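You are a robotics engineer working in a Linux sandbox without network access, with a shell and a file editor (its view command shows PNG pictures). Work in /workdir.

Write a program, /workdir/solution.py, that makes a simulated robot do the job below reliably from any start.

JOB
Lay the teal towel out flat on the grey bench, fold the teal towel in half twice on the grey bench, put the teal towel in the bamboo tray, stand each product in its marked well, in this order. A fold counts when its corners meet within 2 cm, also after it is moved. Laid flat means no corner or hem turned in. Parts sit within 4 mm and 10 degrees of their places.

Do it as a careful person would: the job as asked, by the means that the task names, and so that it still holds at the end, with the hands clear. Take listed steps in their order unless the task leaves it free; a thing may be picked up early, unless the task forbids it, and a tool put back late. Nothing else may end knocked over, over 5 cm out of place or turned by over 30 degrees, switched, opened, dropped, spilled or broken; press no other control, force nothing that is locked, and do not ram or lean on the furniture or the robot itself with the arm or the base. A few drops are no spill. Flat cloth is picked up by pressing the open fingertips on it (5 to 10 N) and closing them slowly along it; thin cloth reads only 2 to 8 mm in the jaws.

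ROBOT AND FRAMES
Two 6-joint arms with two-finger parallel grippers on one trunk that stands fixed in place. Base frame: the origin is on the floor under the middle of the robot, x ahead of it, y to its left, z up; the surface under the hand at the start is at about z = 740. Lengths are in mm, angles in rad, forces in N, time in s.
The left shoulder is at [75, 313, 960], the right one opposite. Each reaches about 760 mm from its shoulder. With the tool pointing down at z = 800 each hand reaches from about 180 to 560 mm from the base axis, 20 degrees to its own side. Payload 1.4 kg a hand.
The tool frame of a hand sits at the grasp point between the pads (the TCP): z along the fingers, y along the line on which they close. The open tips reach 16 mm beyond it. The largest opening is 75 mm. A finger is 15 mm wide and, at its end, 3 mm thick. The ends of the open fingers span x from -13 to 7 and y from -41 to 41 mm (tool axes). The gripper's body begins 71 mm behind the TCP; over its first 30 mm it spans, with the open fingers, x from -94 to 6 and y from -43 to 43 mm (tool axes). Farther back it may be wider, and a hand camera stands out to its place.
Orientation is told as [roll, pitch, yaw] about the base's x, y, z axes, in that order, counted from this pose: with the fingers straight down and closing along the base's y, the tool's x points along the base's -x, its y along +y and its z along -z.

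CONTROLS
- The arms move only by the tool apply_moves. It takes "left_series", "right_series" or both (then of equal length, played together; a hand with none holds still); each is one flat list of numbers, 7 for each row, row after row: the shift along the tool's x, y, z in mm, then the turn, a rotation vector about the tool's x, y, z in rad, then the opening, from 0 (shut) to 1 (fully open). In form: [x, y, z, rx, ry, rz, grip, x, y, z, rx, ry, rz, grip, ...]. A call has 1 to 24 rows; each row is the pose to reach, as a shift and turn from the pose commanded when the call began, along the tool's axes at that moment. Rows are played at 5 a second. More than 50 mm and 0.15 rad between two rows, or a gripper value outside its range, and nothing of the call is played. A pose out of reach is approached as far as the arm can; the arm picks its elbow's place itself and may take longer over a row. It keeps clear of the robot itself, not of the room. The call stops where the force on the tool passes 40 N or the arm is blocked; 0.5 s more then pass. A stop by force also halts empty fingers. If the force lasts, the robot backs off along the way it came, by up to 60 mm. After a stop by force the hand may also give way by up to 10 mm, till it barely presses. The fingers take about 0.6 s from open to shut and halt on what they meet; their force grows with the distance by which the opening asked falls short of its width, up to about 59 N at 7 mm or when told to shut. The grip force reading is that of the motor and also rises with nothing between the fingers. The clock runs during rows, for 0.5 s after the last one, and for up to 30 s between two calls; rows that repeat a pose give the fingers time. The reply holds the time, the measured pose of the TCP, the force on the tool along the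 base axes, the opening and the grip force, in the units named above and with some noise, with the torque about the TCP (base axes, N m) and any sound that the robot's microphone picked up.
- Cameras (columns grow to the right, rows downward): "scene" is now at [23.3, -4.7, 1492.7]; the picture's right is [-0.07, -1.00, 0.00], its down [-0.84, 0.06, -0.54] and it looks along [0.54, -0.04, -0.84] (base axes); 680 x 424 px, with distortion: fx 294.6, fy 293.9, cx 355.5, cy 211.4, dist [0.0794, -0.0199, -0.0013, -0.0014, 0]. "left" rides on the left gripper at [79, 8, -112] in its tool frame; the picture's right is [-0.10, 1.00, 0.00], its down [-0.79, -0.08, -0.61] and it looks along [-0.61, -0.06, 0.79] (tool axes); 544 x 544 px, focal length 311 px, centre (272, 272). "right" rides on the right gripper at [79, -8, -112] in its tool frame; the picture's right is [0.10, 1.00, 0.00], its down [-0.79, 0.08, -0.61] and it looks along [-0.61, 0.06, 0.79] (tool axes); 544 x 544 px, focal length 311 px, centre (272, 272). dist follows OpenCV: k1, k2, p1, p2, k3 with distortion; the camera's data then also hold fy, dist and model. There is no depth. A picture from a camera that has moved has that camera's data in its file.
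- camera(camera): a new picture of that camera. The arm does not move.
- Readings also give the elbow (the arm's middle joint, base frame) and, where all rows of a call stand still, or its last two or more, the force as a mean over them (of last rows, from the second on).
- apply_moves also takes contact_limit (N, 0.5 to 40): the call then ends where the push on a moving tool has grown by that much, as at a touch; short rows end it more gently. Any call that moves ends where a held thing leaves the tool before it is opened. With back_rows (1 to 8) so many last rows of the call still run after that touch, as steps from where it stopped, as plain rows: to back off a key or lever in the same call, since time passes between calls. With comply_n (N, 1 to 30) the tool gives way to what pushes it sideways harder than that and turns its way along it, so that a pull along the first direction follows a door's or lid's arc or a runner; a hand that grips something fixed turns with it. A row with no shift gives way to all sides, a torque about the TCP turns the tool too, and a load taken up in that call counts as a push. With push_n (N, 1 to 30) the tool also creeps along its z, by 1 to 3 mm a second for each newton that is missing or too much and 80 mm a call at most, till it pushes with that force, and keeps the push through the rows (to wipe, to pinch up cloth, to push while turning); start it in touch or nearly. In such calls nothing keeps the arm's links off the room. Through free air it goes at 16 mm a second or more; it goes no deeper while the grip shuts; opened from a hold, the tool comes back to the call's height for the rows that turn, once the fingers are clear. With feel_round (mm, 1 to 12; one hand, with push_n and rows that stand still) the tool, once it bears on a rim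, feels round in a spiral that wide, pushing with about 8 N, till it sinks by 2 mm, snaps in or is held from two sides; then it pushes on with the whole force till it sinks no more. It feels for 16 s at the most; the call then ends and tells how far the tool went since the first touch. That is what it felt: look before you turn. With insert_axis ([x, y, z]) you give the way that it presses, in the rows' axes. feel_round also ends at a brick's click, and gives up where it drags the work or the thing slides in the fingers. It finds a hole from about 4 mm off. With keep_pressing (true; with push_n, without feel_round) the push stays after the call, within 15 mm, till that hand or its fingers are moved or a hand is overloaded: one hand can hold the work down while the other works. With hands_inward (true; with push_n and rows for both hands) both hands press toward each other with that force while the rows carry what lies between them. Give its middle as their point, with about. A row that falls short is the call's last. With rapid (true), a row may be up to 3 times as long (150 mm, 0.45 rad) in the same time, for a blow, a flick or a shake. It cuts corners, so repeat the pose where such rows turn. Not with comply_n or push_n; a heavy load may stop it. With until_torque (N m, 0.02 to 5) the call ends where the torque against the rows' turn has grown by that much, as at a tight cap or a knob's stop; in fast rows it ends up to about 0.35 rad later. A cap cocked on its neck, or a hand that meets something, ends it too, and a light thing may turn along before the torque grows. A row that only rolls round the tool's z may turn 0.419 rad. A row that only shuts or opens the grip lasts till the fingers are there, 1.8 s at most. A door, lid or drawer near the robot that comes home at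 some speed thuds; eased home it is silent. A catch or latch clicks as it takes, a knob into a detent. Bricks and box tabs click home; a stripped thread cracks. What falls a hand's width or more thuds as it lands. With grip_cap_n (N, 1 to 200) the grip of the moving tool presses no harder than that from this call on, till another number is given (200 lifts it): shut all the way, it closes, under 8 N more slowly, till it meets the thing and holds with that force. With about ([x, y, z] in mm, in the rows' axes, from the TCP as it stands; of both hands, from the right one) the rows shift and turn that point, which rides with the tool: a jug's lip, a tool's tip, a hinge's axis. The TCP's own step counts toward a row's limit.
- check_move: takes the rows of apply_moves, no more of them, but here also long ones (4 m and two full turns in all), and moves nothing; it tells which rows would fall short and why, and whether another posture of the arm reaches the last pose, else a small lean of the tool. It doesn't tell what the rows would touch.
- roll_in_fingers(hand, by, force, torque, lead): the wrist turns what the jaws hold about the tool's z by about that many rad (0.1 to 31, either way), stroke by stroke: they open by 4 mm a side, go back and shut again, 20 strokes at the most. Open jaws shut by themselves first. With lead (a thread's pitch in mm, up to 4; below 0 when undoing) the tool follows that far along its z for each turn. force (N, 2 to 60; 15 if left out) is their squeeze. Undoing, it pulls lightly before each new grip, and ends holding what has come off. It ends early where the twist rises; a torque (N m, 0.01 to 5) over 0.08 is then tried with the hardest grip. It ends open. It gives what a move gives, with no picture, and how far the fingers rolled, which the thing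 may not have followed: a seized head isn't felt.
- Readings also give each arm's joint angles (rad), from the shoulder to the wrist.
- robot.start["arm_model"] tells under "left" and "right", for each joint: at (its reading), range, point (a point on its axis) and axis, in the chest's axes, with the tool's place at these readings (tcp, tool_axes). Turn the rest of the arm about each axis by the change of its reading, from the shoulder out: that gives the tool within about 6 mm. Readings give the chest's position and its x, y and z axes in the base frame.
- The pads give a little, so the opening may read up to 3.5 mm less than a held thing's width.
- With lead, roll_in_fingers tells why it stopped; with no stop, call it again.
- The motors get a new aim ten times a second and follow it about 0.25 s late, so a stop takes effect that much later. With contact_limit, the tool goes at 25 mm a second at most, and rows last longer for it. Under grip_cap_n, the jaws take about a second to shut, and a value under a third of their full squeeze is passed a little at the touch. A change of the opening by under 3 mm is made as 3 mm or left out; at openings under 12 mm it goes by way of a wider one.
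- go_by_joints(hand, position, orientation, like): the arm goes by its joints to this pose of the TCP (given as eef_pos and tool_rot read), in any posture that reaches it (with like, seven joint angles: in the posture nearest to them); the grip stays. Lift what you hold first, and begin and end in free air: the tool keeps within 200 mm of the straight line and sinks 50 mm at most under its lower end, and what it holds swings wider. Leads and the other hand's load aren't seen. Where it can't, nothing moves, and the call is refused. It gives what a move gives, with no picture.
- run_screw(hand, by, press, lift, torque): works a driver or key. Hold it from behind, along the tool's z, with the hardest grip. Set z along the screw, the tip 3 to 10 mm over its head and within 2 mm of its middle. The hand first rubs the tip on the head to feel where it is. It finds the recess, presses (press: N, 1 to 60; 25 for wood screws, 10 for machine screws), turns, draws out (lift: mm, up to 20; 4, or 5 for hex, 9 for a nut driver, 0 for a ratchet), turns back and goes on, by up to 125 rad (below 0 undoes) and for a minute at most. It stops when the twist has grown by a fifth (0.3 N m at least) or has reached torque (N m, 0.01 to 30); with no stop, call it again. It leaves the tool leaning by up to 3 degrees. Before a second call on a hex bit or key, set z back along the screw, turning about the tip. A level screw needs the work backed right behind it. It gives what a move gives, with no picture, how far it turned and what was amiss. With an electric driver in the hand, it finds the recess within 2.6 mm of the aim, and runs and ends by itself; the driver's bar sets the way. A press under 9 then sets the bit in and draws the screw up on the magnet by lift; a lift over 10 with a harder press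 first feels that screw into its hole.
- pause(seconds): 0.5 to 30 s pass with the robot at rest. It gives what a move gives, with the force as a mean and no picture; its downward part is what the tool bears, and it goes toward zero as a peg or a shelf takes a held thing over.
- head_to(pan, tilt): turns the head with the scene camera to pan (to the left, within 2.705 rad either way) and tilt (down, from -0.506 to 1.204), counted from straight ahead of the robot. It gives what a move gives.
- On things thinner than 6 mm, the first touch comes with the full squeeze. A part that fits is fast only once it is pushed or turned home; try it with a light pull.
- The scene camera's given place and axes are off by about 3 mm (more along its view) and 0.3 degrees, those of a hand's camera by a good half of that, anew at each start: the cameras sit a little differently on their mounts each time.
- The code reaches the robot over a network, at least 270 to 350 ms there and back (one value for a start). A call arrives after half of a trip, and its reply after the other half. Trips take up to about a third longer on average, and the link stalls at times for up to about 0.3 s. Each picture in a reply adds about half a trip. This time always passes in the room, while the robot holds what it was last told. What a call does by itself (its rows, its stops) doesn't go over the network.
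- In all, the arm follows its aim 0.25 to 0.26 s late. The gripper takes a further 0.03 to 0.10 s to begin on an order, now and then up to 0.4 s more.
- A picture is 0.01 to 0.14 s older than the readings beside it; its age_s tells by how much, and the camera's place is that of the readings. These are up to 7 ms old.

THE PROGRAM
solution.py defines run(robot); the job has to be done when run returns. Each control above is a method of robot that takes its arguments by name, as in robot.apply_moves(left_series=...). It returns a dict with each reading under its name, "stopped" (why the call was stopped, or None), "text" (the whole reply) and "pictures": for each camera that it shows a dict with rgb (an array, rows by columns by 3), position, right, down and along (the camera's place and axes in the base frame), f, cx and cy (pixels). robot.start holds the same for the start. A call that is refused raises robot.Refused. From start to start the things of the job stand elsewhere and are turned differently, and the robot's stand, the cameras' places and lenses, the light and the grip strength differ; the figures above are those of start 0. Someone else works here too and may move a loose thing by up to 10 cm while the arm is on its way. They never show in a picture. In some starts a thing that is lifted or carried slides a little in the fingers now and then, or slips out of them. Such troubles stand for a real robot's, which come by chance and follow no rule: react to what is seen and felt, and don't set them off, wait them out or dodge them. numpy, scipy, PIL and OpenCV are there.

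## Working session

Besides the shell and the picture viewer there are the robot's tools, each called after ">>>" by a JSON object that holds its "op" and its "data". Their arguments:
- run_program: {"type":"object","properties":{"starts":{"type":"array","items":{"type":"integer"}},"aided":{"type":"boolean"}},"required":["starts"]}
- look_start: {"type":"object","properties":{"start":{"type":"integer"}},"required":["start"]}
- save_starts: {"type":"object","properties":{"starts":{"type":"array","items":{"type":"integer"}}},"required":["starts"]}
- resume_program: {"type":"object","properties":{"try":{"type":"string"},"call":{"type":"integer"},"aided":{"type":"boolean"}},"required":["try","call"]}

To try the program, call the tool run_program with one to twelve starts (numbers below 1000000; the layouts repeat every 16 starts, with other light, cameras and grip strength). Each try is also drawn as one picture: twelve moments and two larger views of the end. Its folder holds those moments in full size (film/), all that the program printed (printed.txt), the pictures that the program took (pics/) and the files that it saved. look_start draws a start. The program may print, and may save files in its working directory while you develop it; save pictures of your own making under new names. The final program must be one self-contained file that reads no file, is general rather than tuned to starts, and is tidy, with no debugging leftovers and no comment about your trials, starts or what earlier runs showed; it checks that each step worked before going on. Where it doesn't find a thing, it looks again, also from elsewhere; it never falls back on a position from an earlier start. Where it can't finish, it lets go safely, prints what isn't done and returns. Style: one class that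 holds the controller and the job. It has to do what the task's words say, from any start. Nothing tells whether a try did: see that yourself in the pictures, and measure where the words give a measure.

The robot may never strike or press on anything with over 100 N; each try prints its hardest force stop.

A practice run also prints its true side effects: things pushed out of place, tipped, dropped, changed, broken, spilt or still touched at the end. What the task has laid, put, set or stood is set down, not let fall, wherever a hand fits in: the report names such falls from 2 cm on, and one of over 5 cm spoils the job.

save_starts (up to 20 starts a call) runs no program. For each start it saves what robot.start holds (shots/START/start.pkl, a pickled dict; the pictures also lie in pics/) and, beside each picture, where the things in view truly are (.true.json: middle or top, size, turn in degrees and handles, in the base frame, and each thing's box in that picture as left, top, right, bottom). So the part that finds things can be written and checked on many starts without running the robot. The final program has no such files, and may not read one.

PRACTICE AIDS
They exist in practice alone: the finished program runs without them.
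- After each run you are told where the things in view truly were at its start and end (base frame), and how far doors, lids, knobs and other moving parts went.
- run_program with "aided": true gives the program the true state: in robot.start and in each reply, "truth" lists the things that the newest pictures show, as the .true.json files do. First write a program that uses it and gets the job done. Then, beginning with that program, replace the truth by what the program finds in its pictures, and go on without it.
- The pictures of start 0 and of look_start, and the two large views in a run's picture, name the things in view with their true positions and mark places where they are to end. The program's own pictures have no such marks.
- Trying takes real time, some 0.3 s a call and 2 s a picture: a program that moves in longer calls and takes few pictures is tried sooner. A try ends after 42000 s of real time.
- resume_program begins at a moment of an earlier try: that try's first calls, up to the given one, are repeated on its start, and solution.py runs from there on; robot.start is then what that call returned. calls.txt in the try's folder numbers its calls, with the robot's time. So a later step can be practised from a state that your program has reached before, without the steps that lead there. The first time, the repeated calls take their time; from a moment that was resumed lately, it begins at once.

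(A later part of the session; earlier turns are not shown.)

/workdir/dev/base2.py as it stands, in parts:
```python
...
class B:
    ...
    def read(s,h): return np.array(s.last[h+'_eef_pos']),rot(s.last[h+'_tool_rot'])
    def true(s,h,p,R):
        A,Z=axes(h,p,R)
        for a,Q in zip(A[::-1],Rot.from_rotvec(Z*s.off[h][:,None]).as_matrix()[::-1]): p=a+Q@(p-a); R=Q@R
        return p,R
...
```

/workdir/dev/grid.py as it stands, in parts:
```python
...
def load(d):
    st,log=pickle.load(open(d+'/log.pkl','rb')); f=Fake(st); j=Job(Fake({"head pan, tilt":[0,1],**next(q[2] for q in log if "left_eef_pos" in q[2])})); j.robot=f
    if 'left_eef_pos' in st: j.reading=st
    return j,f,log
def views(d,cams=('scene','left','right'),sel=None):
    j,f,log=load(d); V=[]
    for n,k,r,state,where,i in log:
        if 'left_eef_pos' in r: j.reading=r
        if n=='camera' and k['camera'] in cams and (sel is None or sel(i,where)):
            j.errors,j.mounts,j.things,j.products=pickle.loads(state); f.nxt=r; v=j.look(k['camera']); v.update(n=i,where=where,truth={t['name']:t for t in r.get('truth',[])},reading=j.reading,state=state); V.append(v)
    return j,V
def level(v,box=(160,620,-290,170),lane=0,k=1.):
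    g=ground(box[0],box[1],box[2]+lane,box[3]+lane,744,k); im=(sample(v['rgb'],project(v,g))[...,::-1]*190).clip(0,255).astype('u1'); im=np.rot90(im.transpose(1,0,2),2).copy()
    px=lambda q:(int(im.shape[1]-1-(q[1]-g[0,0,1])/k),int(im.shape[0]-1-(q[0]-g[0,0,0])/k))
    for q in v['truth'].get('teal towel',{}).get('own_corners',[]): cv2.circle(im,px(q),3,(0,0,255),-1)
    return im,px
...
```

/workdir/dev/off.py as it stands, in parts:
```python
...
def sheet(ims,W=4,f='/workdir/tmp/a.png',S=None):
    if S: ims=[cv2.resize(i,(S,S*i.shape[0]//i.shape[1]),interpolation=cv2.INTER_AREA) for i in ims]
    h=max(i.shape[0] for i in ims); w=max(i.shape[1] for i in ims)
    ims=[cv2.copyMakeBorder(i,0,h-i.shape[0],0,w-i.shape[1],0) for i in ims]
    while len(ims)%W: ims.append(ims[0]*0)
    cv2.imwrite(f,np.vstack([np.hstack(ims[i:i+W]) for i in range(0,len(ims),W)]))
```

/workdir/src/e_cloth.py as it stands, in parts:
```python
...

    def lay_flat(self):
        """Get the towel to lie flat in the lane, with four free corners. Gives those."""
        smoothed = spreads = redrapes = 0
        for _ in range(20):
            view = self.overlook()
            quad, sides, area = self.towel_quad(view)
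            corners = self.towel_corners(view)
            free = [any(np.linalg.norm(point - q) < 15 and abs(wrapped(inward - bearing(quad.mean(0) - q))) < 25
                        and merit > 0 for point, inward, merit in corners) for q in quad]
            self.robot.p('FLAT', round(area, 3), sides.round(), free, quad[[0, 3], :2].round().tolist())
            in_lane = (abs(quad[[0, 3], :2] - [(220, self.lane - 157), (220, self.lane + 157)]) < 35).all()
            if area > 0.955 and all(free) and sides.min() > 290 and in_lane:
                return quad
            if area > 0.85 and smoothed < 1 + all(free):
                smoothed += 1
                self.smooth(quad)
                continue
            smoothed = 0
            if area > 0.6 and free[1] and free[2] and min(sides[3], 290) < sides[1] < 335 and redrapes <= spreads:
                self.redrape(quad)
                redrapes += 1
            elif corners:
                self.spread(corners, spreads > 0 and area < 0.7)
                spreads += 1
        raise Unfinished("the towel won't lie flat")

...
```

```bash
cd /workdir; cat src/g_place.py; cat dev/dbg.py; cat dev/x14.py; cat dev/grid.py; cat dev/peeks.py; cat tmp/ed.py
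```

```text
    def destination(self, name, tilt, direct):
        """The pose in which a product held at this tilt is put down, the hand's orientation there, and whether that
        is directly in its well. If not, it is a free spot from which the product can be taken anew."""
        def clear(pose, tilts):
            return self.clearances(name, pose, tilts, list(self.products.items())).min(2)

        radius, height = SHAPES[name][:2]
        pose = self.seat(name)
        direct = direct and clear(pose, [tilt]).max() > TIGHT - 3
        if not direct:
            spot = max(((x, self.lane + y) for x in (380, 450) for y in (70, 10)), key=lambda spot: min(
                120, *(np.linalg.norm(other[:2] - spot) for other in self.products.values())))
            onward = clear(pose, TILTS).max(1)
            poses = [np.r_[spot, BENCH + radius, heading(angle)] for angle in range(0, 360, 30)]
            pose = max([np.r_[spot, BENCH + height / 2, UP]] + poses, key=lambda pose: min(
                clear(pose, [tilt]).max(), np.minimum(clear(pose, TILTS).max(1), onward).max()))
        return pose, self.grasp(name, pose, SPINS[clear(pose, [tilt]).argmax()], tilt)[1], direct

    # -------------------------------------------------------------- handling the products

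    def view_from(self, target, index):
        """The left hand camera's picture of a target from one of three sides."""
        far = np.linalg.norm((target - arm_base("left"))[:2]) > 480
        self.travel({"left": self.viewpoint("left", target, *(FAR_VIEWS if far else NEAR_VIEWS)[index])}, opening=OPEN)
        return self.look("left")

    def search(self, views, name):
        """Find a product, adding views of it till enough of them agree, or of other parts of the bench."""
        places = [(420, 420), (420, 130), (620, 420), (400, -80), (620, 0), (300, 300)]
        aimed = 0
        while True:
            pose, scores = self.find_product(views, name)
            agreeing = (scores[1:] > 0.12).sum()
            if agreeing >= 2 - (name in self.stood) + (pose[5] < 0.99) or aimed == 5 or not places:
                return pose, scores
            likely = agreeing or aimed < 1 + 2 * (name in self.stood)
            views.append(self.view_from(pose[:3] if likely else at_height(places.pop(0), CADDY_TOP), aimed % 3))
            aimed += bool(likely)

    def survey_products(self):
        """Find the caddy and the products, each product in two pictures of the left hand's camera if possible."""
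        views = [self.survey(["caddy"])]
        loose = [self.products[name] if self.products else self.find_product(views, name)[0]
                 for name in SHAPES if name not in self.stood]
        if loose:
            views += [self.view_from(np.median(loose, 0)[:3], i) for i in range(3)]
        for i in range(3):
            views.append(self.view_from(at_height(self.things["caddy"], CADDY_TOP), i))
            if self.products:
                self.see_caddy(views[-1])
        if not self.products:
            self.robot.p('RECAL', self.fit(views, FURNITURE, (14, 8, 5, 3, 2, 2), ["left"]).round(2).tolist())
        for name in SHAPES:
            pose, scores = self.search(views, name)
            self.products[name] = righted(pose)
            self.stood.discard(name)
            if self.seated(name) and scores[1:].max() > 0.12:
                self.stood.add(name)
            self.robot.found(name, pose, scores)

    def lower(self, point, goal, tolerance):
        """Bring a point that rides with the left hand down to a goal. Friction holds the joints back alike whenever
        they arrive from above, so each correction is a new descent. Tells whether nothing was in the way."""
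        for _ in range(5):
            p, R = self.pose("left")
            error = goal - p - R @ point
            if np.linalg.norm(error * [1, 1, 0.25]) < tolerance:
                break
            if np.linalg.norm(self.aim("left")[0] - p) > 18 or not self.move(
                    {"left": [self.aim("left", error + 18 * UP), self.aim("left", error)]}, step=10):
                return False
        return True

    def sight(self, name, reach):
        """Correct the pose of the product that is about to be taken. Tells whether it is there and leans as thought."""
        view, guess = self.look("left"), self.products[name]
        self.hide_products(view, name)
        freedom = np.diag([5, 5, 1.5 + 3.5 * guess[5], 0.1, 0.1, 0.02])
        pose, score = self.see_product(view, name, guess, freedom[:3 if guess[5] == 1 else 6], (reach, reach, 4), 0.011)
        if score < 0.45 and reach > 4:  # it may lean more than it seemed to
            near = guess + np.random.default_rng(0).normal(size=(3000, 6)) @ freedom * 1.2
            other = self.refine_product(view, name, self.fit_product([view], name, near, (2.5, 1.2))[0], freedom)
            if other[1] > max(0.5, score + 0.15):
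                pose, score = other
        self.robot.p('SIGHT', name, pose - guess, round(score, 2))
        if score > 0.27:
            self.products[name] = righted(pose)
        return score > 0.27 and np.linalg.norm(pose[3:] - guess[3:]) < 0.15

    def grips(self, name):
        """Whether the fingers are shut on the product's body."""
        return self.holds("left") and abs(self.gap("left") + 1.2 - 2 * SHAPES[name][0]) < 3

    def pick(self, name, spin, tilt):
        """Take a product and lift it. Gives its pose in the tool's frame, or None if the hand stays empty."""
        radius, height = SHAPES[name][:2]
        p, R = self.grasp(name, self.products[name], spin, tilt)
        above = self.products[name][2] + max(radius, height / 2 * self.products[name][5]) - p[2] + 25
        if not self.travel({"left": (p + above * UP, R)}, opening=2 * radius + 18):
            return None
        if not self.sight(name, 12) or self.seated(name):
            return None
        p, R = self.grasp(name, self.products[name], spin, tilt)
        self.move({"left": [(p + (above - 4) * UP, R)]}, rest=0)
        for check in (True, False):
            if not self.lower(np.zeros(3), p, 1.8) or check and not self.sight(name, 4):
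                return None
            p = self.grasp(name, self.products[name], spin, tilt)[0]
        self.play({"left": [(*self.aim("left"), 0)] * 4}, grip_cap_n=GRIP)
        held = in_tool(self.pose("left"), self.products[name]) * [1, 0, 1, 1, 0, 1]
        self.taken_at = self.aim("left")
        if self.grips(name):
            self.shift(["left"], 60 * UP, step=12)
        if self.grips(name):
            return held
        self.set_down(self.taken_at)
        return None

    def set_down(self, pose):
        """Lower the left hand towards a pose till what it holds comes to rest, and let go."""
        if self.holds("left"):
            p, R = pose
            if np.linalg.norm((self.aim("left")[0] - p)[:2]) > 8:
                self.travel({"left": (p + 65 * UP, R)}, step=30)
            while p[2] - 10 < self.aim("left")[0][2] > self.pose("left")[0][2] - 9:
                if not self.shift(["left"], -6 * UP, step=3):
                    break
        self.set_opening(["left"], min(OPEN, self.gap("left") + 19))

    def see_held(self, view, name, held):
        """How a product lies in the fingers now, in the tool's frame; it may have slid or swung in them."""
        p, R = view["tool"]
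        self.products[name] = in_base((p, R), held)
        self.hide_products(view, name)
        fits = [(self.products[name], 0.33)]
        for angle in (0, 0.12, -0.12, 0.25, -0.25):
            guess = in_base((p, turn(angle * R[:, 1]) @ R), held)
            pivot = np.r_[np.cross(R[:, 1], guess[:3] - p), np.cross(R[:, 1], guess[3:])]
            freedom = np.r_[np.c_[R.T * [[4], [1.5], [4]], np.zeros((3, 3))], [pivot * (0.05 if angle else 0.015)],
                            [np.r_[0, 0, 0, R[:, 1] * 0.03]]]
            pose, score = self.see_product(view, name, guess, freedom, (0, 20, 8), 0.005)
            fits.append((pose, score - 0.8 * np.linalg.norm(pose[3:] @ R - held[3:])))
        self.products[name], score = max(fits, key=lambda fit: fit[1])
        self.robot.p('HELD', in_tool((p, R), self.products[name]) - held, round(score, 2))
        return in_tool((p, R), self.products[name])

    def approach(self, name, held, aside):
        """Bring the held product to just above its well, by the camera. Gives its pose in the tool's frame and the
        point that its foot is aimed at, or None for that if something has changed and it has to begin again."""
        for above in (20, 3):
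            view = self.look("left")
            before, held = held, self.see_held(view, name, held)
            if not self.see_caddy(view):
                self.survey(["caddy"])
                return held, None
            if np.linalg.norm(held[3:] - before[3:]) > 0.06:
                return held, None
            if above == 3 and np.linalg.norm(held - before) < 3:
                held = (held + before) / 2
            foot = held[:3] - SHAPES[name][1] / 2 * held[3:]
            (p, R), (seen_p, seen_R) = self.pose("left"), view["tool"]
            well = at_height(self.seat(name), CADDY_TOP)
            self.robot.note(name, seen_p + seen_R @ foot - well, seen_R @ held[3:], held, 0, view["slack"])
            well += p + R @ foot - seen_p - seen_R @ foot + placed((0, 0, bearing(-R[:, 0])), (*aside, 0))
            if not self.lower(foot, well + above * UP, 0.6 if above == 3 else 2.5):
                return held, None
        return held, well

    def place(self, name, held):
        """Stand the held product in its well, or else set it down elsewhere. Tells whether it is in the well."""
        for aside in NUDGES + (None,):
            pose, R, direct = self.destination(name, np.degrees(np.arctan2(-held[3], -held[5])), bool(aside))
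            R = swing(R @ held[3:], pose[3:]) @ R
            if not direct:
                self.taken_at = pose[:3] - R @ held[:3], R
                break
            self.travel({"left": (pose[:3] - R @ held[:3] + 58 * UP, R)}, step=30)
            if not self.grips(name):
                break
            held, well = self.approach(name, held, aside)
            if well is not None:
                self.robot.note(name)
                self.shift(["left"], -20 * UP, step=3)
                depth = well[2] - underside(name, in_base(self.pose("left"), held))
                self.robot.p('DEPTH', depth)
                if depth > 8 and self.grips(name):
                    self.set_opening(["left"], 2 * SHAPES[name][0] + 18)
                    self.products[name] = self.seat(name)
                    self.stood.add(name)
                    return True
        self.set_down(self.taken_at)
        self.products[name] = in_base(self.taken_at, held)
        return False

    def stand(self, waiting):
        """Take one of the waiting products to its well. Gives its name, and whether all is still as it was seen."""
        clear, name, spin, tilt = self.plan(waiting)
        if clear < TIGHT:
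            table = self.clearances(name, self.products[name], ANY_TILTS, list(self.products.items())).min(2)
            clear, tilt, spin = table.max(), ANY_TILTS[table.max(1).argmax()], SPINS[table.max(0).argmax()]
        self.robot.p('PLAN', name, clear, spin, tilt)
        if clear < TIGHT - 10:
            return name, False
        axis = self.products[name][3:]
        held = self.pick(name, spin, tilt)
        known = np.linalg.norm(self.products[name][3:] - axis) > 0.15 if held is None else self.place(name, held)
        self.shift(["left"], 70 * UP, step=15)
        self.robot.done(name, tilt, known)
        return name, known

    def stand_products(self):
        """Stand every product in its well."""
        tries, known = dict.fromkeys(SHAPES, 0), False
        while True:
            if not known or len(self.stood) == len(SHAPES):
                self.survey_products()
            missing = [name for name in SHAPES if name not in self.stood]
            if not missing:
                return
            if min(tries[name] for name in missing) >= 8:
                raise Unfinished("not in its well: " + ", ".join(missing))
            name, known = self.stand([name for name in missing if tries[name] < min(map(tries.get, missing)) + 3])
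            tries[name] += 1


import pickle, time, traceback
np.set_printoptions(suppress=True,linewidth=220,precision=1)
class Spy:
    def __init__(s,robot): s.r=robot; s.start=robot.start; s.Refused=robot.Refused; s.log=[]; s.n=0; s.truth={}; s.job=None; s.out=open('out.txt','w'); s.states={}; s.t0=time.time()
    def p(s,*a): print(*a,file=s.out,flush=True)
    def __getattr__(s,name):
        def f(**k):
            import sys
            fr=sys._getframe(1); where=[]
            while fr and len(where)<7: where.append(fr.f_code.co_name); fr=fr.f_back
            where=[w for w in where if w not in('play','move','f','run','main','<module>','<dictcomp>','<listcomp>')][:3]
            r=getattr(s.r,name)(**k); s.n+=1; j=s.job
            s.log.append((name,k,r,j and pickle.dumps((j.errors,j.mounts,j.things,j.products)),where,s.n))
            for t in r.get('truth',[]): s.truth[t['name']]=t
            if name=='camera':
                t={t['name']:t for t in r.get('truth',[])}.get('teal towel')
                s.p(s.n,'cam',k['camera'],'/'.join(where),*([np.array(t['own_corners']).astype(int).tolist(),t['top_z'],t['lies_open']] if t and SHOW_TOWEL else []))
            if name=='apply_moves' and j:
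                old=j.reading; j.reading=r
                x=[l for l in r['text'].split('\n') if l and not l.startswith(('left_','right_','clock','chest','head','left joints','right joints','stops so far'))]
                for h in HANDS:
                    if h+'_series' in k:
                        p,R=j.pose(h); q,Q=j.aim(h)
                        s.p(s.n,r['clock'],'/'.join(where),h[0],'tips',j.tips(h),'err',p-q,np.degrees(rotvec(R@Q.T)),'F',r[h+'_contact_force'],'gap',r[h+'_finger_gap'])
                if x: s.p('     >>',x)
                j.reading=old
            return r
        return f
    def mark(s,tag):
        j=s.job; s.states[tag]=(s.n,pickle.dumps({k:v for k,v in j.__dict__.items() if k!='robot'})); s.p('==== MARK',tag,s.n,j.reading.get('clock'),round(time.time()-s.t0))
    def save(s):
        pickle.dump((s.start,s.log),open('log.pkl','wb')); pickle.dump(s.states,open('states.pkl','wb'))
SHOW_TOWEL=True
def run(robot):
    spy=Spy(robot); global STATE; STATE=None
    if STATES and robot.start.get('clock',1)>0:
        def far(st):
            r=pickle.loads(st[1])['reading']
            if 'left_eef_pos' in robot.start: return sum(np.abs(np.array(r[k])-robot.start[k]).sum() for k in('left_eef_pos','right_eef_pos','clock'))
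            return np.abs(np.array(next(iter(robot.start['pictures'].values()))['position'])-pickle.loads(st[1]).get('_eye',0)).sum()
        STATE=min(STATES,key=far); spy.p('RESUME',STATE[2],far(STATE),list(robot.start)[:8])
    if STATE:
        j=Job.__new__(Job); j.__dict__.update(pickle.loads(STATE[1])); j.robot=spy; spy.n=STATE[0]
    else: j=Job(spy)
    spy.job=j
    try: main(j,spy)
    except Exception as e: print('EXC',repr(e)[:150]); spy.p(traceback.format_exc())
    spy.save()
SHOW_TOWEL=False
def tru(s,name):
    t=next(t for k,t in s.truth.items() if 'small '+name in k); c=s.truth['facial caddy']
    return np.array(t['centre'])-placed([*c['centre'][:2],c['yaw']],(*WELLS[name][:2],CADDY_TOP+SHAPES[name][1]/2)),t['tilt']
def hooks(j,s):
    def note(name,off=None,axis=None,held=None,share=None,slack=None):
        t,tilt=tru(s,name)
        if off is None: s.p('PLUNGE',t,tilt); s.__dict__['tries']=s.__dict__.get('tries',0)+1; return
        mid=off+SHAPES[name][1]/2*(axis-UP)
        s.p('NOTE',name,'foot',off,'true',t,'ERR',mid-t,'tilt',round(np.degrees(np.arccos(min(1,axis[2]))),1),tilt,'held',held[:3],round(share,2),slack[:3],np.degrees(slack[3:]),j.things['caddy'])
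    def found(name,pose,scores):
        t=next(t for k,t in s.truth.items() if 'small '+name in k)
        s.p('FOUND',name,pose[:3]-t['centre'],round(np.degrees(np.arccos(pose[5]))),t['tilt'],scores.round(2).tolist())
    def done(name,tilt,ok):
        t,a=tru(s,name); good=abs(t[2]+14)<2 and a<5
        print(name[:2],s.__dict__.pop('tries',0),*([] if ok and good else [ok,t.round(),a]),end='|'); s.mark('done '+name)
        if j.reading['clock']>700: raise RuntimeError('long')
    s.__dict__.update(note=note,found=found,done=done)
def main(j,s):
    hooks(j,s)
    if not STATE:
        s.p('cal',j.calibrate().round(2).tolist(),j.things); j.lane=j.find_lane(j.overlook()); s.mark('cal')
    j.stand_products(); j.park(); print('END',int(j.reading['clock']))
"grid.py RUN what[,what] : rectified scene pictures of all starts of a run; what = index into the scene views"
exec(open('/workdir/dev/off.py').read())
def load(d):
    st,log=pickle.load(open(d+'/log.pkl','rb')); f=Fake(st); j=Job(Fake({"head pan, tilt":[0,1],**next(q[2] for q in log if "left_eef_pos" in q[2])})); j.robot=f
    if 'left_eef_pos' in st: j.reading=st
    return j,f,log
def views(d,cams=('scene','left','right'),sel=None):
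    j,f,log=load(d); V=[]
    for n,k,r,state,where,i in log:
        if 'left_eef_pos' in r: j.reading=r
        if n=='camera' and k['camera'] in cams and (sel is None or sel(i,where)):
            j.errors,j.mounts,j.things,j.products=pickle.loads(state); f.nxt=r; v=j.look(k['camera']); v.update(n=i,where=where,truth={t['name']:t for t in r.get('truth',[])},reading=j.reading,state=state); V.append(v)
    return j,V
def level(v,box=(160,620,-290,170),lane=0,k=1.):
    g=ground(box[0],box[1],box[2]+lane,box[3]+lane,744,k); im=(sample(v['rgb'],project(v,g))[...,::-1]*190).clip(0,255).astype('u1'); im=np.rot90(im.transpose(1,0,2),2).copy()
    px=lambda q:(int(im.shape[1]-1-(q[1]-g[0,0,1])/k),int(im.shape[0]-1-(q[0]-g[0,0,0])/k))
    for q in v['truth'].get('teal towel',{}).get('own_corners',[]): cv2.circle(im,px(q),3,(0,0,255),-1)
    return im,px
if __name__=='__main__':
    ims=[]; idx=[int(a) for a in sys.argv[2].split(',')]
    for d in sorted(glob.glob(f'/workdir/runs/{sys.argv[1]}*')):
        j,V=views(d,('scene',))
        for i in idx:
            if -len(V)<=i<len(V):
                v=V[i]; t=v['truth'].get('teal towel'); y=t['centre'][1]+60 if t else 0; im,_=level(v,lane=y)
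                cv2.putText(im,f"{d.split('start')[1]} #{v['n']} {t and t['lies_open']}",(4,22),0,.8,(0,0,0),2); ims.append(im)
    sheet(ims,int(sys.argv[3]) if len(sys.argv)>3 else 4,S=int(sys.argv[4]) if len(sys.argv)>4 else 300)
"peeks.py RUN TAG starts cols size: crops round the corner"
import sys,re
exec(open('/workdir/dev/grid.py').read().split("if __name__")[0])
def peeks(d,tag):
    ns=[int(m) for m in re.findall(r'^PEEK %s \w+ (\d+)'%tag,open(d+'/out.txt').read(),re.M)]
    return views(d,('left','right'),lambda i,w:i in ns)
if __name__=='__main__':
    ims=[]
    for s in sys.argv[3].split(','):
        j,V=peeks(f'/workdir/runs/{sys.argv[1]}_start{s}',sys.argv[2])
        for v in V:
            c=np.array(v['truth']['teal towel']['own_corners']); 
            if sys.argv[2]=='f1': c=c[np.argsort(c[:,1]*(1 if v['camera']=='right' else -1))[:2]]
            c=c[np.argsort(c[:,2])]; px=project(v,c); m=np.median(px,0).astype(int).clip(70,474); S=int(sys.argv[5]); k=S/140
            im=cv2.resize((v['rgb'][m[1]-70:m[1]+70,m[0]-70:m[0]+70,::-1]*230).clip(0,255).astype('u1'),(S,S),interpolation=cv2.INTER_CUBIC)
            for p,col in zip(px,[(0,0,255),(0,200,255),(255,0,0),(255,0,255)]): cv2.circle(im,tuple(((p-m+70.5)*k).astype(int).tolist()),2,col,-1)
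            cv2.putText(im,s,(3,16),0,.6,(0,0,0),2); ims.append(im)
    sheet(ims,int(sys.argv[4]),S=int(sys.argv[5]))
import re
def sub(f,a,b,n=1):
    f='/workdir/src/'+f; s=open(f).read(); assert s.count(a)>=1,(f,a[:60]); assert n==0 or s.count(a)==n,(f,a[:60],s.count(a)); open(f,'w').write(s.replace(a,b))
def between(f,a,b,new):
    f='/workdir/src/'+f; s=open(f).read(); i=s.index(a); k=s.index(b,i) if b else len(s); open(f,'w').write(s[:i]+new+s[k:])
```

```bash
cd /workdir; ls runs | tail -14; ls runs/062_start20; cat runs/062_*/printed.txt; python3 - <<'E'
import pickle,glob
st,log=pickle.load(open(sorted(glob.glob('runs/062*'))[3]+'/log.pkl','rb'))
for t in log[-1][2]['truth']: print(t)
E
```

```text
061_start8
061_start9
062_start16
062_start17
062_start18
062_start19
062_start20
062_start21
062_start22
062_start25
062_start27
062_start29
062_start30
062_start31
calls.txt
film
film.png
log.pkl
out.txt
pics
printed.txt
solution.py
states.pkl
1.0 119 | f1 [[6,-2],[-8,6]] | turned [[5,-3],[-7,6]] | f2 [[8,-2],[13,-3],[-10,-14]] 26 | stroked [[9,-3],[13,-1],[-7,2]] 20 | tray [[10,-4],[15,1],[-5,12]] 23 | 0.98 106 | f1 [[6,-4],[-5,4]] | turned [[6,-3],[-5,5]] | f2 [[8,-1],[8,3],[-15,-10]] 26 | stroked [[8,-2],[10,2],[-11,9]] 22 | tray [[6,-23],[9,-19],[-12,-7]] 24 | 0.98 99 | f1 [[-2,-3],[-13,0]] | turned [[-3,-2],[-11,-1]] | f2 [[0,-2],[-2,-4],[-24,5]] 25 | stroked [[1,-1],[2,-3],[-21,14]] 28 | tray [[1,-1],[2,0],[-26,20]] 34 | EXC Unfinished("the towel won't lie flat")
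1.0 102 | f1 [[8,-3],[-8,7]] | turned [[8,-3],[-6,7]] | f2 [[9,-2],[6,-6],[-15,-11]] 26 | stroked [[8,-3],[8,-4],[-13,7]] 23 | tray [[7,-6],[8,-5],[-14,8]] 24 | 0.97 87 | f1 [[6,1],[-6,3]] | turned [[6,1],[-6,3]] | f2 [[6,3],[10,3],[-4,-2]] 14 | stroked [[5,3],[10,3],[-3,8]] 13 | tray [[6,1],[11,2],[-8,10]] 21 | 0.99 107 | f1 [[10,1],[-9,13]] | turned [[8,1],[-11,14]] | f2 [[8,1],[4,1],[-6,-13]] 20 | stroked [[8,1],[6,5],[-5,8]] 14 | tray [[6,-7],[6,-3],[-9,1]] 17 | 1.0 108 | f1 [[5,-9],[-13,3]] | turned [[5,-8],[-12,3]] | f2 [[6,-3],[-6,-13],[-175,-128]] 219 | stroked [[7,-2],[1,1],[-179,-135]] 228 | tray [[2,-10],[-3,-3],[-182,-123]] 220 | 0.98 110 | f1 [[3,-1],[-10,-3]] | turned [[3,1],[-10,-2]] | f2 [[4,3],[9,-5],[-2,-10]] 13 | stroked [[4,2],[10,-4],[-2,2]] 13 | tray [[4,-10],[12,-14],[-1,-8]] 18 | 0.97 88 | f1 [[3,-9],[-2,4]] | turned [[2,-8],[-3,2]] | f2 [[4,-8],[2,-5],[-17,-6]] 21 | stroked [[4,-7],[4,-1],[-17,11]] 28 | tray [[5,-19],[7,-16],[-13,2]] 27 | 1.0 104 | f1 [[5,-1],[-10,10]] | turned [[5,0],[-8,10]] | f2 [[6,1],[10,-5],[-7,-12]] 18 | stroked [[6,1],[12,-4],[-2,2]] 15 | tray [[6,0],[13,-1],[-5,7]] 20 | 0.97 91 | f1 [[9,-57],[-6,-84]] | turned [[10,-3],[-7,-87]] | nofold
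f2 [[12,8],[-67,-101],[-19,-7]] 134 | stroked [[11,8],[-75,-97],[-22,12]] 135 | tray [[11,2],[-77,-97],[-36,3]] 132 | {'name': 'teal towel', 'centre': [391.0, -189.0, 759.0], 'corners': [[275.0, -319.0, 760.0], [329.0, -310.0, 757.0], [524.0, -139.0, 750.0], [380.0, -71.0, 784.0]], 'top_z': 790.0, 'own_corners': [[436.0, -97.0, 743.0], [476.0, -158.0, 752.0], [380.0, -71.0, 784.0], [275.0, -319.0, 760.0]], 'lies_open': 0.34}
{'name': 'grey bench', 'top': [600.0, -55.0, 740.0], 'size': [1190.0, 850.0], 'yaw': -90.0}
{'name': 'facial tray', 'top': [434.0, -433.0, 745.0], 'size': [228.0, 228.0], 'yaw': -121.0}
{'name': 'facial caddy', 'centre': [640.0, 126.0, 750.0], 'size': [200.0, 130.0, 20.0], 'yaw': -130.0, 'tilt': 0, 'foot_top_z': [740.0, 760.0]}
{'name': 'small cleanser bottle', 'centre': [474.0, 276.0, 792.0], 'size': [32.0, 32.0, 88.0], 'yaw': -84.0, 'tilt': 0, 'foot_top_z': [748.0, 836.0]}
{'name': 'small toner bottle', 'centre': [482.0, 208.0, 788.0], 'size': [28.0, 28.0, 80.0], 'yaw': -84.0, 'tilt': 0, 'foot_top_z': [748.0, 828.0]}
{'name': 'small serum bottle', 'centre': [467.0, 344.0, 781.0], 'size': [24.0, 24.0, 66.0], 'yaw': -84.0, 'tilt': 0, 'foot_top_z': [748.0, 814.0]}
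{'name': 'small mask jar', 'centre': [414.0, 201.0, 769.0], 'size': [42.0, 42.0, 42.0], 'yaw': -84.0, 'tilt': 0, 'foot_top_z': [748.0, 790.0]}
{'name': 'small cream jar', 'centre': [399.0, 336.0, 768.0], 'size': [36.0, 36.0, 40.0], 'yaw': -84.0, 'tilt': 0, 'foot_top_z': [748.0, 788.0]}
{'name': 'small eye gel vial', 'centre': [407.0, 268.0, 776.0], 'size': [19.0, 19.0, 56.0], 'yaw': -84.0, 'tilt': 0, 'foot_top_z': [748.0, 804.0]}
{'name': 'bamboo tray', 'centre': [434.0, -433.0, 751.0], 'size': [240.0, 240.0, 22.0], 'yaw': -121.0, 'tilt': 0, 'foot_top_z': [740.0, 762.0]}
{'name': 'goods board', 'centre': [441.0, 272.0, 744.0], 'size': [200.0, 120.0, 8.0], 'yaw': -84.0, 'tilt': 0, 'foot_top_z': [740.0, 748.0]}
```

```bash
cd /workdir; for d in runs/061_* runs/062_*; do echo -n "$d: "; grep -E "rise/take_edge|carry/rise/take_edge" $d/out.txt | awk '{printf "%s%s ", $4, $NF}'; echo -n " || "; cut -c1-60 $d/printed.txt | head -1; echo; done | grep -v '^$'; python3 - <<'E'
import pickle,glob,numpy as np
for d in sorted(glob.glob('/workdir/shots/*'),key=lambda s:int(s.split('/')[-1]))[:16]:
    import json
    f=glob.glob(d+'/pics/*scene*.true.json')
    if not f: f=glob.glob(d+'/*scene*.true.json')
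    t=json.load(open(f[0])); t=t if isinstance(t,list) else t.get('things',t)
    T={x['name']:x for x in t}
    tr=T['bamboo tray']; g=T['goods board']
    print(d.split('/')[-1],tr['centre'][:2],(tr['yaw']+45)%90-45,'board',g['centre'][:2],g['yaw'],'toner',T['small toner bottle']['centre'][:2],'bench',T['grey bench']['top'][:2],T['grey bench']['yaw'])
E
```

```text
runs/061_start0: l3.8 r3.8 l3.8 r3.8 l4.5 r4.5 l6.3 r6.6 r12.9  || VAR 4 4 | 1.0 183 | f1 [[15,-5],[-26,13]] | turned [[16,-5],
runs/061_start1: l5.9 r10.0 l5.5 r6.7 l6.3 r0.0 r3.7 l4.8 r4.1 l3.3 r3.7 r14.4  || VAR 12 8 | 0.97 399 | f1 [[15,-10],[-31,13]] | turned [[17,-
runs/061_start10: l4.2 r4.9 l3.8 r3.8 l6.3 r5.6 r11.2  || VAR 12 8 | 1.0 132 | f1 [[23,-11],[-2,29]] | turned [[23,-11
runs/061_start12: l5.1 r5.1 l6.9 r6.6 r11.4  || VAR 8 8 | 0.98 97 | f1 [[20,-14],[-26,5]] | turned [[19,-15]
runs/061_start2: l4.8 r4.1 l5.6 r5.8 r8.3  || VAR 4 4 | 0.96 103 | f1 [[17,-31],[-26,10]] | turned [[17,-3
runs/061_start3: l7.5 r5.4 l4.1 r4.4  || VAR 12 8 | 0.98 116 | nofold
runs/061_start4: l4.7 r5.1 l7.0 r7.4 r9.8  || VAR 8 2 | 1.0 117 | f1 [[18,-9],[-23,13]] | turned [[17,-9],
runs/061_start5: l4.2 r4.8 l3.9 r5.1 l3.9 r4.2 l3.6 r4.2 r8.1  || VAR 8 2 | 0.97 283 | f1 [[7,-3],[-24,-13]] | turned [[7,-4],
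runs/061_start6: l3.9 r5.1 l6.3 r4.5 r5.1  || VAR 12 8 | 1.0 105 | f1 [[17,-12],[-28,19]] | turned [[17,-1
runs/061_start7: l4.0 r4.0 l7.0 r7.0 r11.9  || VAR 4 4 | 0.95 108 | f1 [[10,-10],[-20,8]] | turned [[9,-11]
runs/061_start8: l4.8 r5.4 l3.5 r7.0 r10.6  || VAR 12 8 | 1.0 104 | f1 [[21,-14],[-27,21]] | turned [[21,-1
runs/061_start9: l4.4 r4.4 l4.2 r4.8  || VAR 4 4 | 0.99 99 | f1 [[6,-36],[-27,4]] | turned [[6,-36],[
runs/062_start16: l4.9 r4.5 l3.5 r6.3 r13.3  || 1.0 119 | f1 [[6,-2],[-8,6]] | turned [[5,-3],[-7,6]] | f2 [
runs/062_start17: l4.0 r5.0 l3.6 r6.5 r8.3  || 0.98 106 | f1 [[6,-4],[-5,4]] | turned [[6,-3],[-5,5]] | f2 
runs/062_start18: l4.3 r2.9 l4.2 r6.1 r9.6  || 0.98 99 | f1 [[-2,-3],[-13,0]] | turned [[-3,-2],[-11,-1]] |
runs/062_start19: l4.0 r6.3 l8.6 r4.8 l4.6 r4.2 l4.6 r4.8  || EXC Unfinished("the towel won't lie flat")
runs/062_start20: l5.0 r5.0 l4.0 r4.0 r8.2  || 1.0 102 | f1 [[8,-3],[-8,7]] | turned [[8,-3],[-6,7]] | f2 [
runs/062_start21: l3.8 r4.9 l0.0 r10.4 l6.8 r11.2  || 0.97 87 | f1 [[6,1],[-6,3]] | turned [[6,1],[-6,3]] | f2 [[6
runs/062_start22: l5.0 r5.0 l0.0 r10.4 l4.3 r9.0  || 0.99 107 | f1 [[10,1],[-9,13]] | turned [[8,1],[-11,14]] | f
runs/062_start25: l4.4 r4.0 l3.3 r4.4 r10.6  || 1.0 108 | f1 [[5,-9],[-13,3]] | turned [[5,-8],[-12,3]] | f2
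runs/062_start27: l4.3 r3.9 l6.6 r6.2 r8.6  || 0.98 110 | f1 [[3,-1],[-10,-3]] | turned [[3,1],[-10,-2]] | 
runs/062_start29: l4.2 r0.0 r4.2 l5.4 r4.2 r9.0  || 0.97 88 | f1 [[3,-9],[-2,4]] | turned [[2,-8],[-3,2]] | f2 [
runs/062_start30: l4.8 r5.1 l4.5 r6.7 r13.8  || 1.0 104 | f1 [[5,-1],[-10,10]] | turned [[5,0],[-8,10]] | f2
runs/062_start31: l4.0 r4.0 l1.3 r4.0 r8.3  || 0.97 91 | f1 [[9,-57],[-6,-84]] | turned [[10,-3],[-7,-87]] 
0 [399.0, -414.0] -22.0 board [439.0, 263.0] -85.0 toner [478.0, 198.0] bench [600.0, -55.0] -90.0
1 [405.0, -368.0] 19.0 board [428.0, 247.0] -90.0 toner [463.0, 179.0] bench [600.0, -55.0] -90.0
2 [349.0, -353.0] 15.0 board [432.0, 234.0] -92.0 toner [464.0, 165.0] bench [600.0, -55.0] -90.0Traceback (most recent call last):
  File "<stdin>", line 8, in <module>
KeyError: 'bamboo tray'
```

```bash
cd /workdir; grep -E "FLAT" runs/062_start19/out.txt; cat > tmp/seq.py <<'E'
import sys
exec(open('/workdir/dev/grid.py').read().split("if __name__")[0])
j,V=views(sys.argv[1],('scene',),lambda i,w:'lay_flat' in w)
ims=[]
for v in V[int(sys.argv[2]):int(sys.argv[3])]:
    t=v['truth'].get('teal towel'); im,_=level(v,box=(160,700,-330,210))
    cv2.putText(im,f"#{v['n']} {v['where'][1]} {t and t['lies_open']}",(4,26),0,.9,(0,0,0),2); ims.append(im)
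sheet(ims,int(sys.argv[4]),S=int(sys.argv[5]))
E
python3 tmp/seq.py runs/062_start19 0 24 6 250
```

```text
FLAT 0.333 [146. 140. 215. 142.] [False, False, False, False] [[398.0, -97.0], [276.0, -25.0]]
FLAT 0.832 [264. 314. 260. 296.] [True, True, True, True] [[239.0, -248.0], [246.0, 48.0]]
FLAT 0.695 [215. 309. 207. 313.] [True, True, True, True] [[304.0, -262.0], [305.0, 52.0]]
FLAT 0.655 [217. 292. 198. 313.] [True, True, True, True] [[330.0, -271.0], [322.0, 42.0]]
FLAT 0.639 [225. 314. 177. 306.] [True, True, True, True] [[299.0, -224.0], [294.0, 82.0]]
FLAT 0.647 [210. 307. 184. 314.] [True, True, True, True] [[326.0, -259.0], [341.0, 54.0]]
FLAT 0.676 [299. 309. 123. 315.] [True, True, True, False] [[275.0, -298.0], [223.0, 13.0]]
FLAT 0.821 [268. 299. 244. 308.] [True, True, True, True] [[270.0, -273.0], [276.0, 35.0]]
FLAT 0.52 [248. 195. 232. 166.] [False, True, False, False] [[300.0, -306.0], [270.0, -142.0]]
FLAT 0.313 [288.  84. 153. 218.] [True, True, False, True] [[292.0, -348.0], [277.0, -130.0]]
FLAT 0.239 [121. 174.  82. 162.] [False, False, True, False] [[254.0, -265.0], [336.0, -125.0]]
FLAT 0.946 [304. 313. 286. 296.] [True, True, True, True] [[215.0, -256.0], [244.0, 38.0]]
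FLAT 0.985 [311. 308. 292. 309.] [True, True, False, True] [[210.0, -260.0], [219.0, 49.0]]
FLAT 0.516 [313. 233. 291.  75.] [True, True, False, False] [[199.0, -235.0], [210.0, -161.0]]
FLAT 0.25 [192. 143. 181.  77.] [True, True, True, True] [[203.0, -266.0], [191.0, -190.0]]
FLAT 0.237 [ 98. 246.  85. 213.] [True, True, False, False] [[342.0, -241.0], [230.0, -59.0]]
FLAT 0.621 [188. 278. 229. 265.] [True, False, True, True] [[256.0, -228.0], [241.0, 36.0]]
FLAT 0.325 [ 27. 296. 154. 265.] [True, False, True, True] [[271.0, -315.0], [391.0, -78.0]]
FLAT 0.325 [ 27. 296. 154. 264.] [True, False, True, True] [[271.0, -314.0], [391.0, -78.0]]
FLAT 0.325 [ 27. 296. 155. 264.] [True, False, True, True] [[271.0, -315.0], [390.0, -78.0]]
```

View /workdir/tmp/a.png

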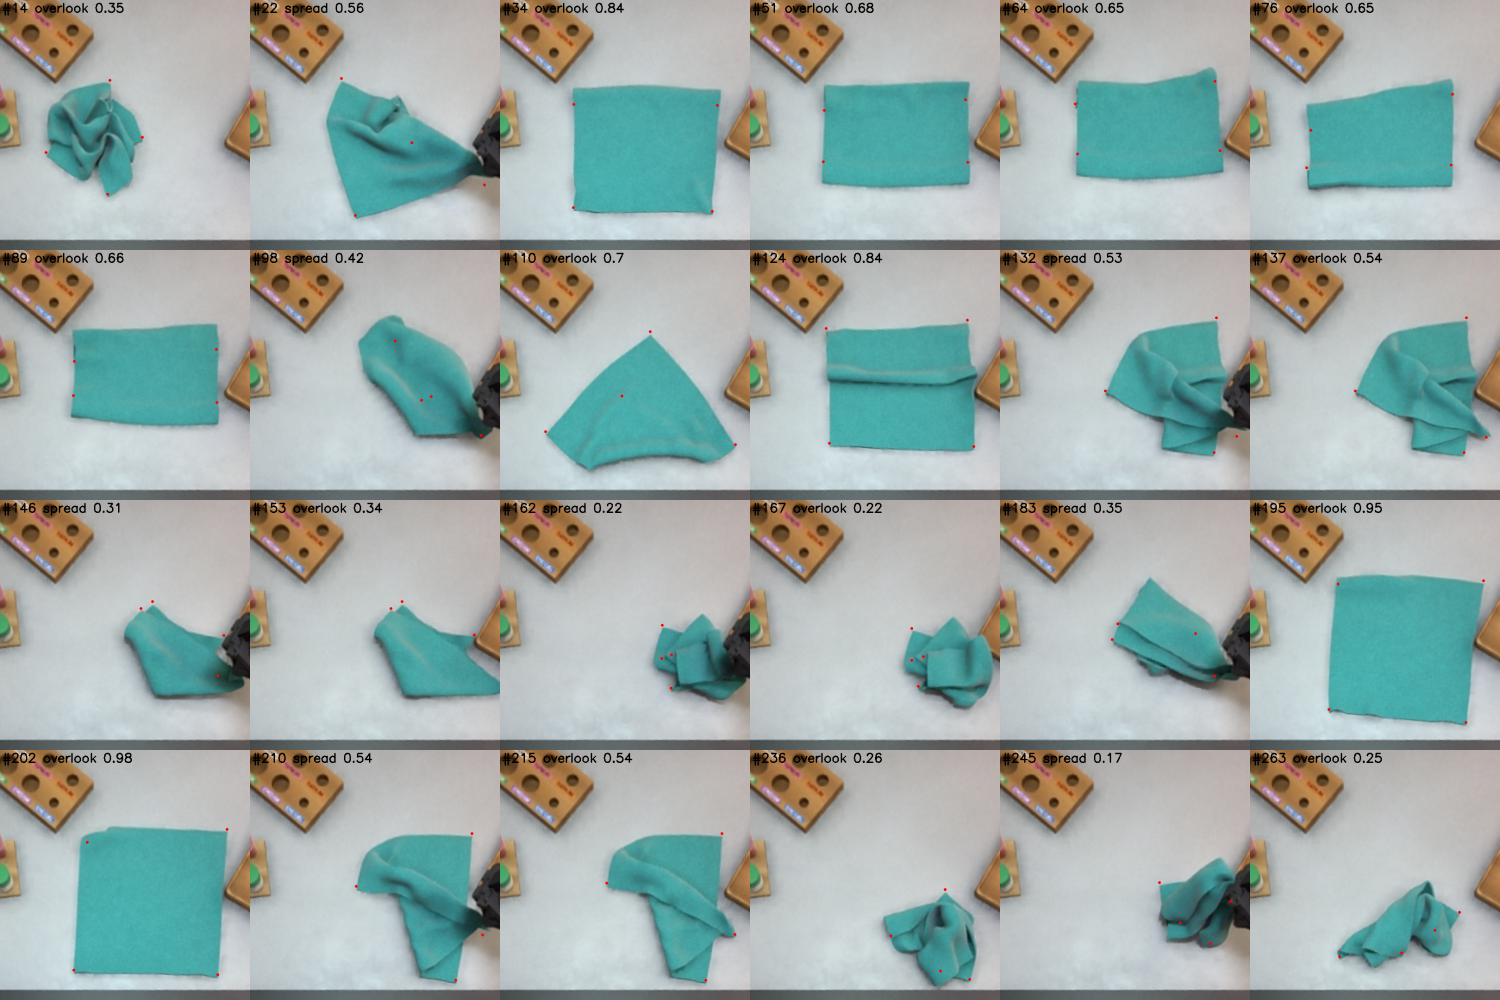

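```bash
cd /workdir; for d in runs/062_* runs/061_*; do echo -n "$d: "; grep -E "pinch/take_edge/put_in_tray|carry/rise/take_edge|drape/put_in_tray|SWEEP" $d/out.txt | tail -5 | awk '{printf "%s ", $NF}'; echo -n " || "; grep -o "stroked.*" $d/printed.txt; echo; done | grep -v '^$'; for d in runs/062_* ; do grep -E "^cal|^lane" $d/out.txt | cut -c1-250 | tr '\n' ' ' | sed 's/.*tray/tray/'; echo; done
```

```text
runs/062_start16: 13.6 22} 13.3 12.6 12.6  || stroked [[9,-3],[13,-1],[-7,2]] 20 | tray [[10,-4],[15,1],[-5,12]] 23 | 
runs/062_start17: 8.6 22} 8.3 7.9 7.9  || stroked [[8,-2],[10,2],[-11,9]] 22 | tray [[6,-23],[9,-19],[-12,-7]] 24 | 
runs/062_start18: 9.8 22} 9.6 8.8 8.8  || stroked [[1,-1],[2,-3],[-21,14]] 28 | tray [[1,-1],[2,0],[-26,20]] 34 | 
runs/062_start19: 4.6 4.2 0} 4.6 4.8  || 
runs/062_start20: 8.6 22} 8.2 8.2 8.2  || stroked [[8,-3],[8,-4],[-13,7]] 23 | tray [[7,-6],[8,-5],[-14,8]] 24 | 
runs/062_start21: 11.3 22} 11.2 10.4 10.4  || stroked [[5,3],[10,3],[-3,8]] 13 | tray [[6,1],[11,2],[-8,10]] 21 | 
runs/062_start22: 9.7 22} 9.0 8.6 8.6  || stroked [[8,1],[6,5],[-5,8]] 14 | tray [[6,-7],[6,-3],[-9,1]] 17 | 
runs/062_start25: 11.0 22} 10.6 10.3 10.6  || stroked [[7,-2],[1,1],[-179,-135]] 228 | tray [[2,-10],[-3,-3],[-182,-123]] 220 | 
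runs/062_start27: 9.0 22} 8.6 8.2 8.6  || stroked [[4,2],[10,-4],[-2,2]] 13 | tray [[4,-10],[12,-14],[-1,-8]] 18 | 
runs/062_start29: 9.3 22} 9.0 8.6 8.6  || stroked [[4,-7],[4,-1],[-17,11]] 28 | tray [[5,-19],[7,-16],[-13,2]] 27 | 
runs/062_start30: 14.1 22} 13.8 13.1 13.1  || stroked [[6,1],[12,-4],[-2,2]] 15 | tray [[6,0],[13,-1],[-5,7]] 20 | 
runs/062_start31: 8.5 22} 8.3 7.9 7.9  || stroked [[11,8],[-75,-97],[-22,12]] 135 | tray [[11,2],[-77,-97],[-36,3]] 132 | 
runs/061_start0: 12.9 22} 12.9 12.9 12.9  || stroked [[18,-3],[8,-11],[5,-23]] 23 | tray [[19,-13],[13,-13],[11,-21]] 23 | 
runs/061_start1: 14.8 22} 14.4 14.4 14.4  || stroked [[17,-7],[6,-19],[-10,-33]] 37 | tray [[23,-19],[19,-25],[-2,-25]] 31 | 
runs/061_start10: 11.9 22} 11.2 10.8 10.8  || stroked [[25,-7],[11,-8],[7,-25]] 26 | tray [[25,-29],[15,-29],[9,-41]] 42 | 
runs/061_start12: 12.0 22} 11.4 9.9 9.9  || stroked [[22,-13],[16,-19],[20,-23]] 30 | tray [[27,-22],[23,-32],[26,-35]] 43 | 
runs/061_start2: 8.8 22} 8.3 8.3 8.3  || stroked [[21,-36],[6,-8],[15,-21]] 41 | tray [[20,-44],[7,-17],[14,-26]] 48 | 
runs/061_start3: 7.5 5.4 14} 4.1 4.4  || 
runs/061_start4: 10.1 22} 9.8 9.8 9.8  || stroked [[20,-7],[15,-10],[17,-38]] 41 | tray [[23,-32],[21,-33],[22,-49]] 53 | 
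runs/061_start5: 8.4 22} 8.1 8.1 8.1  || stroked [[5,-5],[-7,-21],[-13,-18]] 22 | tray [[9,-20],[-2,-38],[-14,-28]] 37 | 
runs/061_start6: 6.3 22} 5.1 5.1 5.1  || stroked [[18,-11],[21,-13],[-92,-104]] 145 | tray [[27,-7],[60,-54],[32,-66]] 80 | 
runs/061_start7: 12.5 22} 11.9 11.4 11.7  || stroked [[14,-6],[3,-9],[6,-18]] 18 | tray [[15,-21],[7,-22],[8,-29]] 29 | 
runs/061_start8: 10.9 22} 10.6 10.2 10.2  || stroked [[22,-10],[2,-8],[7,-33]] 33 | tray [[24,-25],[7,-23],[8,-40]] 41 | 
runs/061_start9: 4.4 4.4 14} 4.2 4.8  || 
tray': array([ 404.1, -413. ,   67.6]), 'caddy': array([659.3, 209.5,  37.9])} lane -60.0 
tray': array([ 405.8, -368.2,   19.2]), 'caddy': array([632.1, 230.6, 105.9])} lane -40.354258345708445 
tray': array([ 343.9, -354. ,   14.9]), 'caddy': array([646.6, 150.4,  74.5])} lane -35.58568604118932 
tray': array([ 429.3, -434.5,   59.4]), 'caddy': array([632.7, 124. , 230.2])} lane -107.062772479047 
tray': array([ 368.6, -432.6,   13. ]), 'caddy': array([647.3, 180.8, 169.5])} lane -60.0 
tray': array([ 403.2, -439.7,   80.4]), 'caddy': array([678.7, 191.1, 146.4])} lane -60.0 
tray': array([ 401.7, -384. ,   16.8]), 'caddy': array([651.5, 144.5, 154.5])} lane -59.55045804173574 
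tray': array([ 382.3, -423. ,    3.4]), 'caddy': array([636.8,  99.1, 353.8])} lane -124.02199728148386 
tray': array([ 324.8, -349.3,    5.1]), 'caddy': array([634.5, 147.1,   8.3])} lane -72.578220869561 
tray': array([ 358.3, -260.1,   70.3]), 'caddy': array([661. , 263.8,  71.4])} lane 68.25424495691627 
tray': array([ 447.8, -448.6,    9.4]), 'caddy': array([656. , 202.8,  88.3])} lane -60.0 
tray': array([ 353.6, -429.4,    8.6]), 'caddy': array([661.9, 120.6,  67.5])} lane -60.0 
```

```bash
cd /workdir; for s in 0 1 5; do grep -E "FLAT" runs/061_start$s/out.txt; echo; done; cat > tmp/seq2.py <<'E'
import sys
exec(open('/workdir/dev/grid.py').read().split("if __name__")[0])
ims=[]
for d,a,b in [x.split(':') for x in sys.argv[1].split(',')]:
  j,V=views('/workdir/runs/'+d,('scene',),lambda i,w:'lay_flat' in w or 'unfold' in w)
  for v in V[int(a):int(b)]:
    t=v['truth'].get('teal towel'); im,_=level(v,box=(160,700,-330,210))
    cv2.putText(im,f"{d.split('start')[1]} #{v['n']} {v['where'][1][:6]} {t and t['lies_open']}",(4,26),0,.9,(0,0,0),2); ims.append(im)
sheet(ims,int(sys.argv[2]),S=int(sys.argv[3]))
E
python3 tmp/seq2.py 061_start0:1:5,061_start1:1:13,061_start5:1:9 6 240
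```

```text
FLAT 0.333 [143. 142. 216. 141.] [False, False, False, True] [[403.0, -97.0], [281.0, -26.0]]
FLAT 0.904 [270. 307. 303. 289.] [False, True, True, True] [[240.0, -189.0], [235.0, 100.0]]
FLAT 0.959 [294. 306. 310. 302.] [False, True, True, True] [[223.0, -204.0], [218.0, 98.0]]
FLAT 0.794 [243. 302. 257. 311.] [True, True, True, True] [[285.0, -219.0], [281.0, 92.0]]
FLAT 0.863 [270. 294. 271. 311.] [True, True, True, True] [[266.0, -217.0], [267.0, 94.0]]
FLAT 0.99 [306. 304. 312. 313.] [True, True, True, True] [[230.0, -221.0], [220.0, 92.0]]

FLAT 0.336 [147. 136. 219. 142.] [True, False, False, False] [[405.0, -96.0], [282.0, -24.0]]
FLAT 0.771 [249. 256. 305. 270.] [False, False, True, True] [[251.0, -172.0], [240.0, 97.0]]
FLAT 0.84 [269. 313. 283. 277.] [True, True, True, True] [[230.0, -180.0], [246.0, 96.0]]
FLAT 0.827 [256. 307. 264. 311.] [True, True, True, True] [[286.0, -204.0], [287.0, 107.0]]
FLAT 0.794 [245. 296. 270. 309.] [True, True, True, True] [[285.0, -202.0], [287.0, 106.0]]
FLAT 0.778 [216. 302. 275. 311.] [True, True, True, True] [[318.0, -212.0], [276.0, 96.0]]
FLAT 0.916 [303. 305. 310. 268.] [True, True, True, True] [[217.0, -183.0], [250.0, 83.0]]
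FLAT 0.96 [309. 307. 312. 292.] [True, True, True, True] [[211.0, -191.0], [236.0, 99.0]]

FLAT 0.34 [149. 137. 220. 142.] [True, False, False, True] [[405.0, -100.0], [282.0, -28.0]]
FLAT 0.822 [261. 297. 297. 287.] [True, True, True, True] [[252.0, -202.0], [241.0, 85.0]]
FLAT 0.837 [254. 304. 259. 303.] [True, True, True, True] [[281.0, -213.0], [283.0, 90.0]]
FLAT 0.815 [258. 295. 265. 308.] [True, True, True, True] [[277.0, -220.0], [270.0, 88.0]]
FLAT 0.903 [286. 306. 308. 279.] [True, True, True, True] [[207.0, -197.0], [246.0, 80.0]]
FLAT 0.963 [296. 309. 315. 303.] [True, True, True, True] [[199.0, -205.0], [229.0, 97.0]]
```

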